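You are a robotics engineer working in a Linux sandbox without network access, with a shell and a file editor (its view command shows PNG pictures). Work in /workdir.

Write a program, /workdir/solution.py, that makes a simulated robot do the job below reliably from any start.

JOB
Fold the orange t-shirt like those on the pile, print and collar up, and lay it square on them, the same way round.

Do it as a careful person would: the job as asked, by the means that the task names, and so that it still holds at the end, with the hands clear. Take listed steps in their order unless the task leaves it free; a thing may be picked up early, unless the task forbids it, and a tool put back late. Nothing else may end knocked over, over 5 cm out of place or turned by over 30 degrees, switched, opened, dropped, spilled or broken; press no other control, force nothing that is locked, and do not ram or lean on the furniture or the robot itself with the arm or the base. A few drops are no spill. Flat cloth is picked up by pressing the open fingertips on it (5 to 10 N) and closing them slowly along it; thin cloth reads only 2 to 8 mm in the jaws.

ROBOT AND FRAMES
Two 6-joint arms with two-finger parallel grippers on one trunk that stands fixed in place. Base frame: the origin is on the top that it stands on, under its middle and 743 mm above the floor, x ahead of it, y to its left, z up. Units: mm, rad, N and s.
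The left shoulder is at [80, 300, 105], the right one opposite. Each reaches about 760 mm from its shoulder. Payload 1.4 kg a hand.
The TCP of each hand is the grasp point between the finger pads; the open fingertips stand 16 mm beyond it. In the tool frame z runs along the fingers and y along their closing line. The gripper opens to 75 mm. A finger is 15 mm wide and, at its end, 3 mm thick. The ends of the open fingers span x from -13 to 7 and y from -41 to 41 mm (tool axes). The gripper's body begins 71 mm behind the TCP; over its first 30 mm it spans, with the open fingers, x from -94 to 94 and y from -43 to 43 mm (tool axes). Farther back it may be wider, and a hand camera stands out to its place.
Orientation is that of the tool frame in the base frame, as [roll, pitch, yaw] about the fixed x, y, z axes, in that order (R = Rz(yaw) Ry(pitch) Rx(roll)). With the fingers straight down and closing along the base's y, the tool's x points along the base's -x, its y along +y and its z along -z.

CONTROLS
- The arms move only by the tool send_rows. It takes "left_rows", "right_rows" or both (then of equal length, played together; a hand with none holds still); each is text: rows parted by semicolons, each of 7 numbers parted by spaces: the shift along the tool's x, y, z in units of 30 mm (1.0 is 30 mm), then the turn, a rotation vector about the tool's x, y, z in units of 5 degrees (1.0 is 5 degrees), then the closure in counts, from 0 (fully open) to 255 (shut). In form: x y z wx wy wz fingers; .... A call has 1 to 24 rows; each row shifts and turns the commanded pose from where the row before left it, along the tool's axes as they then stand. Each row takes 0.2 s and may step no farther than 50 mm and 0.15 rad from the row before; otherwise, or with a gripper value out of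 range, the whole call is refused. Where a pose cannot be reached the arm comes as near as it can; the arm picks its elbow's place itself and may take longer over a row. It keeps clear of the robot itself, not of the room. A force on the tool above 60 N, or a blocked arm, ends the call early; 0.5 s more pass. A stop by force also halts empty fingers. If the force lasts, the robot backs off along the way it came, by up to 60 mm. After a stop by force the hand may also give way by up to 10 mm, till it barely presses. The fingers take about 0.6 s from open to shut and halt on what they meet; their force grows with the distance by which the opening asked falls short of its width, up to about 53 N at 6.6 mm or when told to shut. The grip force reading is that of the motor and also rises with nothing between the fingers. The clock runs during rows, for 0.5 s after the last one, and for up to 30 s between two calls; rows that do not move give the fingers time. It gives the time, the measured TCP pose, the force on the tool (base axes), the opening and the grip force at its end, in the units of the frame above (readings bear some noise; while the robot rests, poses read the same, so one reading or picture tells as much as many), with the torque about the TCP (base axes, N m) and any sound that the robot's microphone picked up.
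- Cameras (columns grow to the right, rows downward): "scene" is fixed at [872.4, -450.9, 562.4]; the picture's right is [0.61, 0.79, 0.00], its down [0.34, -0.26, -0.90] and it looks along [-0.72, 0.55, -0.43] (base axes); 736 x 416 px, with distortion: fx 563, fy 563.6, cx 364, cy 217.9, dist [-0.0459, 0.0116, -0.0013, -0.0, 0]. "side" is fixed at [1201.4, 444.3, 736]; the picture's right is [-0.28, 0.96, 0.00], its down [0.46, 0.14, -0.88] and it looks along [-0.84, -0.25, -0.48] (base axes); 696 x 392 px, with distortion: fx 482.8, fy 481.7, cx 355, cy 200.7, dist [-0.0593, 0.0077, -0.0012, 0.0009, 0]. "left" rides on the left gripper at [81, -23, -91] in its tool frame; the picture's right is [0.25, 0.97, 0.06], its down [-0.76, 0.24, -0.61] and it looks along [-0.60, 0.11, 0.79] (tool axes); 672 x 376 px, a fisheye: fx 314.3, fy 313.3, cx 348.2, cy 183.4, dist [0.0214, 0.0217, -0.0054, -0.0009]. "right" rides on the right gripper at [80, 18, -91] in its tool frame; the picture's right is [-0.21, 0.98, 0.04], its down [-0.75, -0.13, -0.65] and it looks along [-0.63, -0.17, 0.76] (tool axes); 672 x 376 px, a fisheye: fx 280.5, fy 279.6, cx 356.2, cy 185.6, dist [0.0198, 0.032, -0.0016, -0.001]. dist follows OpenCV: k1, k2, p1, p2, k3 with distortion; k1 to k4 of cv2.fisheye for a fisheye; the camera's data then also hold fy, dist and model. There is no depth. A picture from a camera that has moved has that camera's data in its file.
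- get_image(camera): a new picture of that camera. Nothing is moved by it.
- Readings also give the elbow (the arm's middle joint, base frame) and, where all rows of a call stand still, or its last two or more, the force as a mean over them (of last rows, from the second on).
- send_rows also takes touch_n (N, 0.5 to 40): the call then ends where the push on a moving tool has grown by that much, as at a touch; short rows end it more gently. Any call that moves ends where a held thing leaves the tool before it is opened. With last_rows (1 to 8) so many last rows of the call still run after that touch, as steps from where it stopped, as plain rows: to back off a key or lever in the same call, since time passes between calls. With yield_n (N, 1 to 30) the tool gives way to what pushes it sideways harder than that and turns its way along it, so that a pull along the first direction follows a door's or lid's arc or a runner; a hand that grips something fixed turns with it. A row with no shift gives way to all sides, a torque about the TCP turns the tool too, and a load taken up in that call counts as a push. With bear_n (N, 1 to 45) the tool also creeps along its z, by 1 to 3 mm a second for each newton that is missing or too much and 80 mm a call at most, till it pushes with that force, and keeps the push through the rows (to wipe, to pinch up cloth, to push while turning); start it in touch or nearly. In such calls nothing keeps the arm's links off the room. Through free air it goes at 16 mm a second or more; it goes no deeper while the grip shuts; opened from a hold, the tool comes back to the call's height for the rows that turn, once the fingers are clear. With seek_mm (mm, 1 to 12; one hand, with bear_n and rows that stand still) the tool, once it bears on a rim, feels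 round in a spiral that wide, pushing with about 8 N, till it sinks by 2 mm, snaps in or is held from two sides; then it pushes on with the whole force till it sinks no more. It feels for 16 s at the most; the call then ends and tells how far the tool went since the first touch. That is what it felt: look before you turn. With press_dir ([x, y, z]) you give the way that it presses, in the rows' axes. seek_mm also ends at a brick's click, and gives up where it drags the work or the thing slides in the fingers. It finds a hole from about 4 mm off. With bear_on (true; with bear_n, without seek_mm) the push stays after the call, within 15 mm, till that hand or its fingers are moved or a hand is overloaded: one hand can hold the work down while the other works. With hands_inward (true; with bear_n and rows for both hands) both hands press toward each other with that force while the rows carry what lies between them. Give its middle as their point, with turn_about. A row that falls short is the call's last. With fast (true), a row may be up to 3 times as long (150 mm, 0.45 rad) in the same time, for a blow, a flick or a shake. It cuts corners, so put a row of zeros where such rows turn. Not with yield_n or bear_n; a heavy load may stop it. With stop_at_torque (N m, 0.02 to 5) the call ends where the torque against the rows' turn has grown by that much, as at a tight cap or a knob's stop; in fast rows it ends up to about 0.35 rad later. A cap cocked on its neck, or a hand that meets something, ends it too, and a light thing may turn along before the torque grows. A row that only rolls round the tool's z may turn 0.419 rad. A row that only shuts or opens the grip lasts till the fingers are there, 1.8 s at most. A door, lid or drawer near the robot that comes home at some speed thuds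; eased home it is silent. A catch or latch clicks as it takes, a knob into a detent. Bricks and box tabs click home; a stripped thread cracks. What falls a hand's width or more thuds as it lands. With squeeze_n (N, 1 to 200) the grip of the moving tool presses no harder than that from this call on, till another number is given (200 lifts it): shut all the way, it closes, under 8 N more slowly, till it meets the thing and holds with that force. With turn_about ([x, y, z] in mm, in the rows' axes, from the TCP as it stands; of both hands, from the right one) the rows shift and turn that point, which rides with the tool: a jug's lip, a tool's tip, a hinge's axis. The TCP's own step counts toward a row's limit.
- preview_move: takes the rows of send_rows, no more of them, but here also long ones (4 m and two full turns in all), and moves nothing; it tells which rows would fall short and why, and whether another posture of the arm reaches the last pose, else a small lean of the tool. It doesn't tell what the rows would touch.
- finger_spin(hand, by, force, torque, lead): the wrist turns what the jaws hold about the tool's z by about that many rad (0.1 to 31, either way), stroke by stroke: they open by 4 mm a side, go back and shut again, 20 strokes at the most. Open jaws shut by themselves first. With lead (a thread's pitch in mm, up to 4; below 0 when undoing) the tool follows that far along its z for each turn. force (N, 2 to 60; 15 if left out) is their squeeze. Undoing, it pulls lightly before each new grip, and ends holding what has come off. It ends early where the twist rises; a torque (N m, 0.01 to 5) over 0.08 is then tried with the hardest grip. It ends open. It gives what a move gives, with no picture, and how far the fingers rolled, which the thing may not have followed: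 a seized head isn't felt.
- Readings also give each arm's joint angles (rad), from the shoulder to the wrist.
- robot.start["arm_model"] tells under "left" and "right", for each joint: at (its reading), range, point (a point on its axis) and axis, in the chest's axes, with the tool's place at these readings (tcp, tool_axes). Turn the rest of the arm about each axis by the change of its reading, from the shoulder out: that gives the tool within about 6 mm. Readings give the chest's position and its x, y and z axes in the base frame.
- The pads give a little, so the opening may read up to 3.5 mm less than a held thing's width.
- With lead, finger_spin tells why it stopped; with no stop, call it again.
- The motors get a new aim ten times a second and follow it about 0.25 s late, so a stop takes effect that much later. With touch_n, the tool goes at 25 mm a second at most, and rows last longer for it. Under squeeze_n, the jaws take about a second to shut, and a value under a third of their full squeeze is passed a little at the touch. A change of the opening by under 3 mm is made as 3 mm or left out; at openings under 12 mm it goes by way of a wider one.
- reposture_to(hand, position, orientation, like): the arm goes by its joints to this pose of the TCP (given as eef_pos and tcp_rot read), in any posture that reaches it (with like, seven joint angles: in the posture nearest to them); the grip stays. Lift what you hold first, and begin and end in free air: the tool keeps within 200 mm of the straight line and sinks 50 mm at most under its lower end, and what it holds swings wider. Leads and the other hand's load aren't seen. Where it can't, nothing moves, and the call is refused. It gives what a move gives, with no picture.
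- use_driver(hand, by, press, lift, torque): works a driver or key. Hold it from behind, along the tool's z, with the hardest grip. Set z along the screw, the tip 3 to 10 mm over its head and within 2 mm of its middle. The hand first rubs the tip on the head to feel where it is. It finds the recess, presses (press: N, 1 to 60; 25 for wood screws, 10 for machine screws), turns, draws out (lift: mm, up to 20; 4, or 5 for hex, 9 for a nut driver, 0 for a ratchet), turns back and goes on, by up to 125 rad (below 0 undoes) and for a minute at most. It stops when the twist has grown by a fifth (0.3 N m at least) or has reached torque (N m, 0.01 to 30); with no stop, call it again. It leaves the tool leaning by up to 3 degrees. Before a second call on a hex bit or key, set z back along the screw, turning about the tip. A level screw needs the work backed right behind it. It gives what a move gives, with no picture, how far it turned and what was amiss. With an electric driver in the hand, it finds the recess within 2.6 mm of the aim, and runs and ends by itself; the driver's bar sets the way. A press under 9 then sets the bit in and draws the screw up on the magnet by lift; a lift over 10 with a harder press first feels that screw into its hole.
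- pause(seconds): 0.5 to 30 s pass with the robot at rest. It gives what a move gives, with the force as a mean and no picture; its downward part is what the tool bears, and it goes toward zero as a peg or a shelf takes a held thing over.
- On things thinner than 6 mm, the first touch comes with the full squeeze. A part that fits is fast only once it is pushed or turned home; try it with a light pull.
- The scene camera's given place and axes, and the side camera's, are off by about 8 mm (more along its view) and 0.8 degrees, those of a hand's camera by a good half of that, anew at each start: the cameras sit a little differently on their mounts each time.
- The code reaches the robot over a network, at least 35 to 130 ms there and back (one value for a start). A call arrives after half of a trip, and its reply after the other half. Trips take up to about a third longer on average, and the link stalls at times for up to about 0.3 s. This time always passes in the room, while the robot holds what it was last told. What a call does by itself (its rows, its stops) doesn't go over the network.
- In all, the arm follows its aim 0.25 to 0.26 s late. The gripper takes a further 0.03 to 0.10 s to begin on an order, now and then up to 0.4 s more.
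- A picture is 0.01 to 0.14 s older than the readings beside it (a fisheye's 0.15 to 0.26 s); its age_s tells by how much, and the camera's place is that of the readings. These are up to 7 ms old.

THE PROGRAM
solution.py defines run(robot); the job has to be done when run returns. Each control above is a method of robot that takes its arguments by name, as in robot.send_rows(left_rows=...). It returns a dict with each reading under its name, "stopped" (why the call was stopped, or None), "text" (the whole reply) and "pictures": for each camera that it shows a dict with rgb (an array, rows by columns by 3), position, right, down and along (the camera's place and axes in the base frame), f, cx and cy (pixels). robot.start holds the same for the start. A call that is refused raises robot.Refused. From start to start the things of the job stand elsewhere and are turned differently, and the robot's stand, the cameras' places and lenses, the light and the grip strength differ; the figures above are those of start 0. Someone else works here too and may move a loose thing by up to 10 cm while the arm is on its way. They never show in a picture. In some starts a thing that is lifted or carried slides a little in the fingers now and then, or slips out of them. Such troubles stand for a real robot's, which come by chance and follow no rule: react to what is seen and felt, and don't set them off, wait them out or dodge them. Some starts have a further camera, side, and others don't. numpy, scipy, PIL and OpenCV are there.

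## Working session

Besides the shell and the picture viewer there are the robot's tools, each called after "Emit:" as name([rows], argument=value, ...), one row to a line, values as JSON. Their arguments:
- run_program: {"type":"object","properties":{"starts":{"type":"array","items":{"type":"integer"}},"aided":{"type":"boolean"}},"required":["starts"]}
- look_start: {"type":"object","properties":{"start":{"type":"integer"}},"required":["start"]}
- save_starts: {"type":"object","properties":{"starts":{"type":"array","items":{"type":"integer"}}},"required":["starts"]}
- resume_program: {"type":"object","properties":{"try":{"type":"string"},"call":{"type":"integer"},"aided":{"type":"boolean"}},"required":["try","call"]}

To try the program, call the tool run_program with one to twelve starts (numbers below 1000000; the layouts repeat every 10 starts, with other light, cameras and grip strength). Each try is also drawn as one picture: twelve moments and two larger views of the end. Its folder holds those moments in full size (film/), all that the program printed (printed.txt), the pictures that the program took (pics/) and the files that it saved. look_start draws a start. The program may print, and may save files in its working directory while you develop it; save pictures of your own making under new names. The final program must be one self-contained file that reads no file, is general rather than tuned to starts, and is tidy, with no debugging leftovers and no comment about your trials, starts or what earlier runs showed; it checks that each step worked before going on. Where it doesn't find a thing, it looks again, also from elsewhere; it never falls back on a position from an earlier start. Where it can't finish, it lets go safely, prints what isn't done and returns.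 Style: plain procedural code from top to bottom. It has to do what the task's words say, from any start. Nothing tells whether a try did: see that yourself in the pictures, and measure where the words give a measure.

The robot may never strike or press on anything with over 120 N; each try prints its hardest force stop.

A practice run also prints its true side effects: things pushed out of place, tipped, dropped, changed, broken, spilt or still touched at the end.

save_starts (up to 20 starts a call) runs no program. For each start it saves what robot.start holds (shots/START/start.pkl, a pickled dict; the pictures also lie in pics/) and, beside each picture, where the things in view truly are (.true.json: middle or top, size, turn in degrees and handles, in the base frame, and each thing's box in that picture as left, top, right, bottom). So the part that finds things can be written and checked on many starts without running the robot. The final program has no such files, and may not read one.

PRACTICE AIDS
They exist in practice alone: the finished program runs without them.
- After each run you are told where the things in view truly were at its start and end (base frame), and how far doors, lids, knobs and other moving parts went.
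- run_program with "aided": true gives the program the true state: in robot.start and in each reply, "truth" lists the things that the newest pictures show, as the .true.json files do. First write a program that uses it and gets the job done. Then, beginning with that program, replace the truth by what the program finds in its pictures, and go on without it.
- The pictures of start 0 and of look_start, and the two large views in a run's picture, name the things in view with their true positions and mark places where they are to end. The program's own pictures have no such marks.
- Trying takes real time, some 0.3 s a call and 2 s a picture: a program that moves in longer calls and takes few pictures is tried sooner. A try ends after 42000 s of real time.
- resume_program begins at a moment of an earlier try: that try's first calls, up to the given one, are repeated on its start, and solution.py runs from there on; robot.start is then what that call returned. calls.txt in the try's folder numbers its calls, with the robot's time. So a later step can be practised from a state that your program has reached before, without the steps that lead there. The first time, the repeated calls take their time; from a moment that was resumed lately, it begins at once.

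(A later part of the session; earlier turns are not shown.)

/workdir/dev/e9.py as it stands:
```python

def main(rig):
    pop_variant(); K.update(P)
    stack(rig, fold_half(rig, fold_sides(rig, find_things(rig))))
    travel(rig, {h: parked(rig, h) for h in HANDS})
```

View /workdir/v/a.jpg

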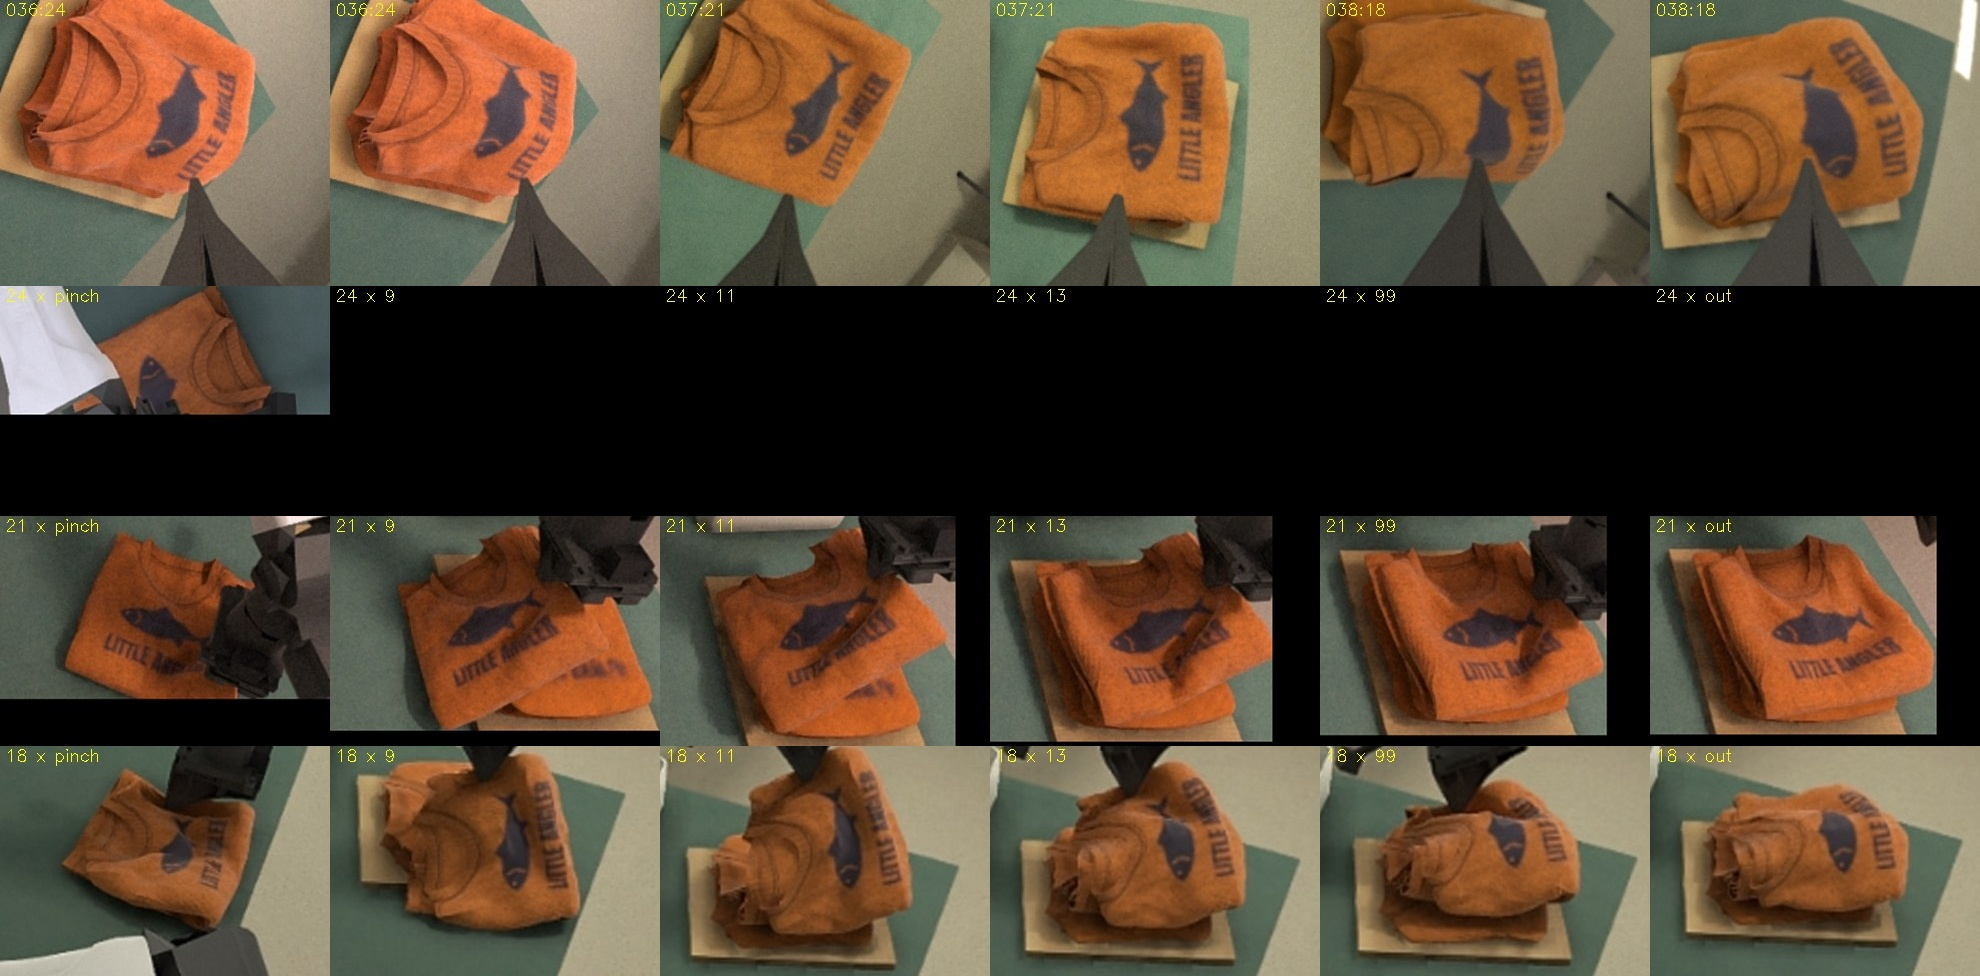

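```bash
cd /workdir && wc src/*.py dev/e12.py dev/w.py dev/e9.py && cat src/e_grip.py
```

```text
  203  1296  8738 src/a_arm.py
  281  1957 15515 src/b_cam.py
  177  1173  8886 src/c_move.py
  315  2082 16108 src/d_find.py
  195  1350  9909 src/e_grip.py
  159  1073  8048 src/f_fold.py
   91   731  5409 src/g_stack.py
   55   554  3957 dev/e12.py
   37   346  2640 dev/w.py
    5    16   165 dev/e9.py
 1518 10578 79375 total


# ---------------------------------------------------------------- gripping and leading cloth

PRESS = 7.0
SLIDE_PRESS = 3.5
BITE = 24.0
OBSTACLE_HEIGHT = 72.0


def tool_axes(closing, lean=0.0):
    """Fingers down and closing along this heading, then leaned about the closing line."""
    return turn(np.multiply.outer(closing, UP)) @ [[0, 1, 0], [1, 0, 0], [0, 0, -1]] @ turn(np.multiply.outer(lean, AXES[1]))


def pinch_axes(out, twists, twist_cost=1.0):
    """The tool axes that can pinch an edge which faces the heading `out`, and their costs."""
    flip, twist, lean = np.array(list(itertools.product((0, np.pi), twists, np.linspace(-0.8, 0.8, 9)))).T
    return tool_axes(out + flip + twist, lean), twist_cost * twist ** 2 + 0.7 * lean ** 2


def make_grip(tips, opening, axes, turns=0.0, out=(0, 0), shares=((1.0, 0.0),)):
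    """A grip: the fingertips' course with the hand's turn at each place, and the heading of the edge that is pinched.

    axes gives the tool axes to choose from, with their costs; shares gives parts of the turns that will do, with theirs.
    """
    return {"tips": np.array(tips), "turns": np.zeros_like(tips) + turns, "opening": opening, "axes": axes, "out": np.array(out), "shares": shares}


def check_points(grip):
    """A few places and turns of a grip: with the fingers still open, along its course, and over its end."""
    picks = np.r_[0, np.linspace(0, len(grip["tips"]) - 1, 7).round(), -1].astype(int)
    tips = grip["tips"][picks]
    tips[0, :2] += 0.5 * grip["opening"] * grip["out"]
    tips[-1, 2] += 50
    return tips, grip["turns"][picks]


def obstacle_gap(rig, balls):
    """How far the balls stay from all that may stand on the table."""
    beside, over = sample(PLAN, rig["free"], balls[..., :2], -50), balls[..., 2] - rig["table"] - OBSTACLE_HEIGHT
    return (np.where((beside > 0) & (over > 0), np.hypot(beside, over), np.maximum(beside, over)) - balls[..., 3]).min(-1)


def tightest(rig, balls):
    """An arm's least gap to the robot itself, the table, and things on it."""
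    low = (balls[..., WRIST_AND_PALM, 2] - balls[..., WRIST_AND_PALM, 3]).min(-1) - rig["table"]
    return np.minimum.reduce([own_gap(balls) - 10, 2 * low + 10, obstacle_gap(rig, balls[..., FROM_WRIST, :])])


def crowding(rig, balls):
    """A cost for an arm that comes close to anything, or to where walls may be."""
    return (np.minimum(tightest(rig, balls) - 18, 0) / 12) ** 2 + (np.minimum(room_gap(rig, balls), 0) / 200) ** 2


def hand_choices(rig, hand, grip, count):
    """The best ways in which this hand can make a grip: costs, the grip with tool axes R and its turns, balls at the check points."""
    (axes, costs), (shares, more) = grip["axes"], np.array(grip["shares"]).T
    tips, turns = check_points(grip)
    q = inverse(hand, tips, turn(shares[:, None, None] * turns) @ axes[:, None, None]).reshape(-1, len(tips), 6)
    costs = np.add.outer(costs, more).ravel() + (overreach(q[:, :2], 0.05).max(1) / 0.06) ** 2 + 8 * (overreach(q[:, :-1]) ** 2).sum(1)
    best = np.argsort(costs)[:3 * count]
    balls = arm_balls(hand, nearest_possible(hand, q[best])).astype(np.float32)
    costs = costs[best] + crowding(rig, balls).sum(1)
    order = np.argsort(costs)[:count]
    grips = [{**grip, "R": axes[k // len(shares)], "turns": shares[k % len(shares)] * grip["turns"]} for k in best[order]]
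    return costs[order], grips, balls[order, :, UPPER_ARM.stop:]


def plan_grips(rig, grips, count=16):
    """Ways to share one or two grips among the hands, the cheapest first: (cost, each hand's grip)."""
    plans = []
    for order in itertools.permutations(HANDS, len(grips)):
        if grips[0].get("hand", order[0]) != order[0]:
            continue
        costs, choices, balls = zip(*(hand_choices(rig, hand, grip, count) for hand, grip in zip(order, grips)))
        total = costs[0]
        if len(grips) == 2:
            total = np.add.outer(*costs) + (np.minimum(gap(balls[0][:, None], balls[1][None]).min(-1) - 35, 0) / 12) ** 2
        for picks in np.ndindex(total.shape):
            plans.append((total[picks], {hand: choice[k] for hand, choice, k in zip(order, choices, picks)}))
    return sorted(plans, key=lambda plan: plan[0])


def course_joints(rig, hand, grip, tips, turns, q=None, level=0.0):
    way = []
    for tip, G in zip(tips, turn(turns)):
        q = joints_for(rig, hand, tip, G @ grip["R"], q, level)
        way.append(q)
    return np.array(way)


def choose(rig, plans, limit):
    """The cheapest of the plans that the robot can follow, or None if all of those cost more than the limit."""
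    for cost, plan in [plans[k] for k in (0, 1, 2, 3, 5, 7, 11, 16, 24, 36, 54, 80, 120) if k < len(plans) and plans[k][0] < limit]:
        ways = {hand: course_joints(rig, hand, grip, *check_points(grip)) for hand, grip in plan.items()}
        balls = [arm_balls(hand, way) for hand, way in ways.items()]
        if min(tightest(rig, b).min() for b in balls) > 0 and (len(balls) == 1 or gap(*balls).min() > 12) and within_reach(rig, ways):
            return plan
    return None


def approach(rig, goals, openings):
    """Brings hands to the given motor angles, two of them from apart. A hand without a goal is parked."""
    first = apart(rig, {hand: goals.get(hand, parked(rig, hand)) for hand in HANDS})
    return travel(rig, first, openings) and follow(rig, {hand: [(q, openings[hand])] for hand, q in goals.items()})


def pressing(hand, q, force):
    """The motor angles that make the soft joints press the fingertips down with this force."""
    places, frames = link_frames(hand, q)
    tip = places[5] + frames[5] @ (TCP + TIP)
    torques = np.cross(np.einsum("jab,jb->ja", frames, AXES), tip - places) @ (-force * UP)
    return np.clip(q + torques / STIFFNESS, Q_LOW - 0.02, Q_HIGH + 0.02)


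def pinch_joints(rig, hand, grip, opening, height):
    """Motor angles at which the inner finger stands over the grip's place, whatever the opening, and the lower one so high."""
    R = grip["R"]
    span = R[:, 1] * np.sign(R[:2, 1] @ grip["out"]) * max(opening - 5, 0)
    return joints_for(rig, hand, grip["tips"][0] + np.r_[span[:2], abs(span[2])] / 2 + height * UP, R, level=300)


def touch_down(rig, plan, force):
    """Brings the open fingertips down on their places. Returns how much higher than reckoned each hand met them, or None."""
    openings = {hand: grip["opening"] for hand, grip in plan.items()}
    stops = [(height, 0) for height in (75, 45, 20, 6)] + [(-1, 0.3), (-2, 0.7), (-3, 1.0)]
    ways = {hand: [(pressing(hand, pinch_joints(rig, hand, grip, grip["opening"], height), share * force), grip["opening"]) for height, share in stops]
            for hand, grip in plan.items()}
    if not approach(rig, {hand: way[0][0] for hand, way in ways.items()}, openings) or not follow(rig, ways):
        return None
    return {hand: tip_pose(rig, hand, read_joints(rig["reply"], hand))[0][2] - grip["tips"][0, 2] for hand, grip in plan.items()}


def pinch(rig, plan):
    """Presses the open fingertips down astride the edges, and sweeps the outer fingers in. Tells whether all hands hold cloth."""
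    felt = touch_down(rig, plan, PRESS)
    if not felt:
        return False
    shares = [*np.linspace(1, 0, int(max(grip["opening"] for grip in plan.values()) / 5) + 1), 0]
    ways = {hand: [(pressing(hand, pinch_joints(rig, hand, grip, share * grip["opening"], felt[hand]), PRESS + 0.1 * (k % 2)), share * grip["opening"])
                   for k, share in enumerate(shares)] for hand, grip in plan.items()}
    return follow(rig, ways) and holding(rig, plan)


def holding(rig, hands):
    return all(rig["reply"][hand + "_gripper_width"] > 0.7 for hand in hands)


def lead(rig, plan, part):
    """Leads the gripped cloth along a part of its course. Tells whether it is still held."""
    ways = {hand: [(q, 0.0) for q in course_joints(rig, hand, grip, grip["tips"][part], grip["turns"][part], rig["joints"][hand])]
            for hand, grip in plan.items()}
    return follow(rig, ways) and holding(rig, plan)


def let_go(rig, hands, opening=28.0):
    """Opens the fingers and draws them out of the cloth the way they point."""
    ways = {}
    for hand in hands:
        q, ways[hand] = read_joints(rig["reply"], hand), []
        tip, R = tip_pose(rig, hand, q)
        upper = R[:, 1] * R[2, 1]
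        for share, back, lift in ((0.5, 0.2, 0), (1, 0.5, 0), (1, 3, 0), (1, 14, 0), (1, 28, 4), (1, 36, 30), (1, 36, 60)):
            q = joints_for(rig, hand, tip + upper * share * opening / 2 - back * R[:, 2] + lift * UP, R, q)
            ways[hand].append((q, share * opening))
    follow(rig, ways)
    step_apart(rig)


def slide_grip(rig, thing, at, goal, opening):
    """A press on a point of a thing that is then slid to another place and angle."""
    poses = np.linspace(pose_of(thing), pose_of(goal), 13)
    tips = [np.r_[spot(moved(thing, pose), at), rig["table"] + 2] for pose in poses]
    return make_grip(tips, opening, pinch_axes(0, np.arange(8) * np.pi / 8, 0.0), np.outer(poses[:, 2] - thing["angle"], UP))


def slide(rig, plan):
    """Presses open fingertips lightly on the cloth and slides it along."""
    felt = touch_down(rig, plan, SLIDE_PRESS)
    if felt:
        ways = {hand: course_joints(rig, hand, grip, grip["tips"] + felt[hand] * UP, grip["turns"], level=300) for hand, grip in plan.items()}
        follow(rig, {hand: [(pressing(hand, q, SLIDE_PRESS), plan[hand]["opening"]) for q in way] for hand, way in ways.items()}, pace=0.6)
    rise(rig, plan)


def rise(rig, hands):
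    """Lifts the hands straight up from where they are."""
    ways = {}
    for hand in hands:
        q = read_joints(rig["reply"], hand)
        tip, R = tip_pose(rig, hand, q)
        ways[hand] = [(joints_for(rig, hand, tip + height * UP, R, q), rig["opening"][hand]) for height in (0, 6, 30, 90)]
    follow(rig, ways)
    step_apart(rig)
```

```bash
cd /workdir && cat src/f_fold.py dev/e12.py
```

```text
# ---------------------------------------------------------------- making room for a step

def footing(rig, outline, poses):
    """Costs for an outline that lies beyond the free table at these poses (x, y, angle)."""
    ahead = np.moveaxis(heading(poses[..., 2, None]), 0, -1)
    xy = poses[..., None, :2] + outline[:, :1] * ahead + outline[:, 1:] * ahead[..., ::-1] * [-1, 1]
    return ((np.minimum(sample(PLAN, rig["free"], xy, -50) - 10, 0) / 25) ** 2).sum(-1)


def best_place(rig, thing, grips_at):
    """Where the thing should be slid so that the grips that grips_at gives for it are easy: the cost, and the thing there."""
    outline = along_outline(thing["outline"] * thing["scale"], 45)
    here = pose_of(thing)
    steps = np.stack(np.meshgrid(np.arange(-15, 16), np.arange(-22, 23), np.arange(-18, 19)), -1).reshape(-1, 3)
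    moves = steps * [20, 20, np.pi / 18]
    inside = sample(PLAN, rig["free"], here[:2] + moves[:, :2]) > 0.4 * np.ptp(outline[outline[:, 0] < 0, 1])
    steps, moves = steps[inside], moves[inside]
    effort = np.linalg.norm(moves / [700, 700, 2.5], axis=1) + 0.4 * moves.any(1) + footing(rig, outline, here + moves)
    steps, moves, effort = (a[effort < 12] for a in (steps, moves, effort))
    for t in (0.2, 0.4, 0.6, 0.8):
        effort += 0.15 * np.maximum(footing(rig, outline, here + t * moves) - footing(rig, outline, here), 0)
    costs = {}

    def cost_at(k):
        if k not in costs:
            costs[k] = effort[k] + plan_grips(rig, grips_at(moved(thing, here + moves[k])), 8)[0][0]
        return costs[k]

    left, least = effort.copy(), 50.0
    while len(left) and left.min() < least and len(costs) < 300:
        k = left.argmin()
        least = min(least, cost_at(k))
        left[np.abs(steps - steps[k]).sum(1) <= (2 if costs[k] < 15 else 4)] = np.inf
    for _ in range(3):
        for best in sorted(costs, key=costs.get)[:2]:
            for k in np.flatnonzero((np.abs(steps - steps[best]).sum(1) == 1) & (effort < costs[best])):
                cost_at(k)
    if not costs:
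        return np.inf, thing
    best = min(costs, key=costs.get)
    return costs[best], moved(thing, here + moves[best])


def shift(rig, thing, goal):
    """Slides the thing toward a goal, as far as the arms reach in one go. Returns it where it should lie then."""
    here, there = pose_of(thing), pose_of(goal)
    if "sides" in thing:
        across = np.clip(thing["sides"], -135, 135) + [35, -35]
        presses = [[(110, 0), (-110, 0)], [(100, across[0]), (-100, across[1])], [(100, across[1]), (-100, across[0])]]
        presses += [[(20, across[0]), (20, across[1])]] * int(np.ptp(across) > 180)
    else:
        presses = [[(0, 0)]]
    for share, limit in ((1, 4), (0.6, 4), (1, 15), (0.6, 15), (0.35, 60)):
        move = share * (there - here)
        end = moved(thing, here + move + np.r_[8 * unit(move[:2]), np.clip(move[2] / 3, -0.12, 0.12)])
        plans = [plan for points in presses for plan in plan_grips(rig, [slide_grip(rig, thing, at, end, 90 - 15 * len(points)) for at in points])]
        plan = choose(rig, sorted(plans, key=lambda plan: plan[0]), limit)
        if plan:
            slide(rig, plan)
            return moved(thing, here + move)
    return thing


def make_room(rig, thing, grips_at, see):
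    """Slides the thing till the grips that grips_at gives for it can be made. Returns the thing and the plan of the grips."""
    for attempt in range(7):
        plans = plan_grips(rig, grips_at(thing))
        cost, goal = best_place(rig, thing, grips_at)
        staying = footing(rig, along_outline(thing["outline"] * thing["scale"], 45), pose_of(thing))
        plan = choose(rig, plans, cost - staying + 0.3 + attempt ** 2)
        if plan:
            return thing, plan
        if np.array_equal(pose_of(goal), pose_of(thing)):
            goal = moved(thing, np.r_[thing["centre"] + 25 * heading(2.4 * attempt), thing["angle"]])
        thing = see(rig, shift(rig, thing, goal))
    raise Unfinished("the shirt cannot be brought within reach")


# ---------------------------------------------------------------- folding

def fold_grip(rig, thing, at, end, landing, opening, arch, leans):
    """A pinch at a point of the thing that is led over in an arc to the point `end`, with the hand leaning ahead more and more."""
    start, end, t = spot(thing, at), spot(thing, end), np.linspace(0, 1, 13)
    out = unit(start - end)
    heights = rig["table"] + 1 + arch * np.linalg.norm(start - end) / 2 * np.sin(np.pi * t) + landing * t
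    tips = np.c_[(start + end) / 2 + np.outer(np.cos(np.pi * t), start - end) / 2, heights]
    return make_grip(tips, opening, pinch_axes(angle_of(out), (-0.25, 0, 0.25), 8.0), np.outer(t, [*left_of(-out), 0]), out, leans)


def side_grips(rig, shirt, side):
    """The grips at cuff and hem that fold one side (-1 or 1) of the shirt in to the pile's width, as far as it isn't yet."""
    crease = rig["crease"] / shirt["scale"]
    second = abs(shirt["sides"][side < 0]) < 150
    grips = []
    for along, spare, landing in ((K["cuff"], K["cuffline"], 18 + 10 * second), (-174, K["hemline"], 18)):
        edge = edge_from(shirt, (along, 0), (0, side))
        if side * edge[1] > crease + 30:
            at = edge - [0, side * BITE]
            grips.append(fold_grip(rig, shirt, at, (along, 2 * side * (crease + spare) - at[1]), landing, 42, K["sidearch"], K["sideleans"]))
    return grips


def half_grips(rig, shirt):
    """The grips at the shoulders that lay the collar over to the hem."""
    hem = edge_from(shirt, (-120, 0), (-1, 0))[0]
    grips = []
    for across in (-K["across"], K["across"]):
        at = edge_from(shirt, (120, across), (1, 0)) - [K["bite"], 0]
        end = (hem + SHIRT[:, 0].max() - at[0] + K["short"], across)
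        grips.append(fold_grip(rig, shirt, at, end, K["landing"], K["bite"] + 22, K["arch"], K["leans"]))
    return grips


def fold(rig, plan):
    """Pinches, leads over and lets go. If the cloth slips out early, it is led back. Tells whether it went over."""
    over = pinch(rig, plan)
    if over and not lead(rig, plan, slice(None)):
        hand, grip = next(iter(plan.items()))
        reached = np.linalg.norm(grip["tips"] - tip_pose(rig, hand, rig["joints"][hand])[0], axis=1).argmin()
        over = reached > len(grip["tips"]) / 2
        lead(rig, plan, slice(reached, None, 1 if over else -1))
    let_go(rig, plan)
    return over


def fold_side(rig, shirt, side):
    """Folds one side of the shirt in. Returns the shirt as it lies then."""
    for _ in range(4):
        shirt, plan = make_room(rig, shirt, lambda placed: side_grips(rig, placed, side), see_shirt)
        if fold(rig, plan):
            shirt["sides"][side > 0] = side * rig["crease"]
        shirt = see_shirt(rig, shirt)
        if not side_grips(rig, shirt, side):
            return shirt
    raise Unfinished("a side of the shirt is not folded in")


def fold_sides(rig, shirt):
    rig["crease"] = rig["pile"]["size"][1] / 2 - 5
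    first = min((1, -1), key=lambda side: best_place(rig, shirt, lambda placed: side_grips(rig, placed, side))[0])
    return fold_side(rig, fold_side(rig, shirt, first), -first)


def fold_half(rig, shirt):
    """Lays the shirt's upper half over its lower one, so that print and collar come up. Returns the packet."""
    for _ in range(4):
        shirt, plan = make_room(rig, shirt, lambda placed: half_grips(rig, placed), see_shirt)
        if fold(rig, plan):
            packet = see_packet(rig, {"centre": spot(shirt, (-100, 0))})
            if packet["print"] > 1000:
                return packet
        shirt = see_shirt(rig, shirt)
    raise Unfinished("the shirt is not folded in half")


K = dict(cuff=78, cuffline=18, hemline=6, sidearch=0.7, sideleans=((1, 0), (0.8, 0.5), (0.6, 2.0)), across=62, bite=30, short=5, landing=35, arch=0.8, leans=((0.9, 0), (0.6, 0.15), (0.3, 0.5), (0, 1.5)),
         clamp=20, depth=78, pin=True, width=0, over=25, pitch=0.0, roll=0.0, tilt=1.24, skews=(0, 0.2, -0.2, 0.4, 0.6), high=115)

def haul_course(rig, packet):
    pile = rig['pile']; half = packet['size'][1] / 2; ell = 2 * half - K['hb']
    ends = [spot(t, (K['ha'], half)) for t in (packet, pile)]
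    dirs = [-left_of(heading(t['angle'])) for t in (packet, pile)]
    span = np.linalg.norm(ends[1] - ends[0])
    from scipy.interpolate import CubicHermiteSpline
    curve = CubicHermiteSpline([0, span], ends, dirs)
    top = pile['top']; S = K['slope']
    gone = np.r_[0, 5, 20, np.linspace(50, span - 60, 6), span - 30, span - 6, span - 4, span - 2, span, span]
    slope = np.r_[0, 0.35 * S, 0.7 * S, [S] * 8, 0.75 * S, 0.5 * S, 0.25, K['end'] / ell]
    rise = np.interp(span - gone, [6, 60], [top, 0])
    d = curve(gone, 1); d /= np.linalg.norm(d, axis=1, keepdims=True)
    reach = ell * np.cos(slope) + K['more'] * np.minimum(gone / 50, 1)
    return np.c_[curve(gone) + reach[:, None] * d, rig['table'] + 1 + rise + ell * np.sin(slope)], wrap(np.arctan2(d[:, 1], d[:, 0]) - angle_of(dirs[0])), dirs[0], span
def haul_grips(rig, packet):
    hand = nearer_hand(rig['pile']['centre'])
    tips, yaws, out, span = haul_course(rig, packet)
    away = tips[:, :2] - BASE[hand]; r = np.linalg.norm(away, axis=1)
    lean = np.maximum(r - 430, 0) / 290 + np.maximum(tips[:, 2] - 50, 0) / 450; lean[0] = 0
    turns = turn_of(turn(np.c_[away[:, 1], -away[:, 0], 0 * r] * (lean / r)[:, None]) @ turn(np.outer(yaws, UP)))
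    axes, costs = pinch_axes(angle_of(out), (0,))
    axes = np.concatenate([turn(np.r_[left_of(out), 0] * s) @ axes for s, _ in K['slants']]); costs = np.concatenate([costs + c for _, c in K['slants']])
    costs = costs + 2 * np.abs(np.diff(yaws)).sum() ** 2 + (span / 400) ** 2
    return [{**make_grip(tips, K['ho'], (axes, costs), turns, out), 'hand': hand}]
def haul_cost(rig, packet):
    toe = spot(packet, (K['ha'], K['hb'] - K['ho'] - 12 - packet['size'][1] / 2))
    return (min(sample(PLAN, rig['free'], toe[None], -50)[0] - 10, 0) / 8) ** 2 + footing(rig, along_outline(packet['outline'], 45), pose_of(packet)) + plan_grips(rig, haul_grips(rig, packet), 4)[0][0]
K.update(hb=32, ho=60, ha=10, slope=0.85, end=22, more=18, slants=((0.2, 0), (0.1, 0.5), (0, 2)))
def main(rig):
    packet = restore(rig)['packet']; pop_variant(); K.update(P); rig['unsettled'] = set()
    pile = rig['pile']
    places = [moved(packet, np.r_[spot(pile, (u, v)), packet['angle'] + wrap(pile['angle'] - a - packet['angle'])]) for u in range(-30, 181, 30) for v in range(220, 341, 20) for a in np.arctan2(u, v) * np.array([1, 1.5, 2])]
    costs = [haul_cost(rig, p) for p in places]; goal = places[np.argmin(costs)]
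    print('goal', brief(goal), local_of(pile, goal['centre']), min(costs))
    for attempt in range(5):
        print('cost', haul_cost(rig, packet))
        if haul_cost(rig, packet) < min(costs) + P.get('slack', 0.5) + 0.3 * attempt: break
        goal['angle'] = packet['angle'] + wrap(goal['angle'] - packet['angle'])
        packet = see_packet(rig, shift(rig, packet, goal))
    mark(rig, 'haul', packet=packet)
    plans = plan_grips(rig, haul_grips(rig, packet)); plan = choose(rig, plans, 99) or plans[0][1]
    (hand, grip), = plan.items(); cams = ['scene', 'side', hand]
    pinch(rig, plan); snap(rig, 'x pinch', cams)
    cuts = [0, 9, 11, 13, 99]
    for a, b in zip(cuts, cuts[1:]):
        if len(grip['tips'][a:b]): lead(rig, plan, slice(a, b))
        snap(rig, 'x %d' % b, cams)
    q = rig['joints'][hand]; tip, R = tip_pose(rig, hand, q); on = np.r_[-left_of(heading(pile['angle'])), 0]
    follow(rig, {hand: [(joints_for(rig, hand, tip + a * on + z * UP, R, q), w) for a, z, w in ((5, 1, 18), (14, 4, 34), (26, 14, 40), (38, 32, 40), (44, 60, 40), (30, 100, 40))]}, 0.6)
    snap(rig, 'x out', cams)
    stage('laid')
    see_folded(rig, rig["pile"]["centre"], rig["pile"]["top"] + 28, rig["pile"]["top"] + 3)

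    t = TRUTH['orange club t-shirt']; print('truth', {k: v for k, v in t.items() if k != 'box'}, 'pile', brief(pile))
```

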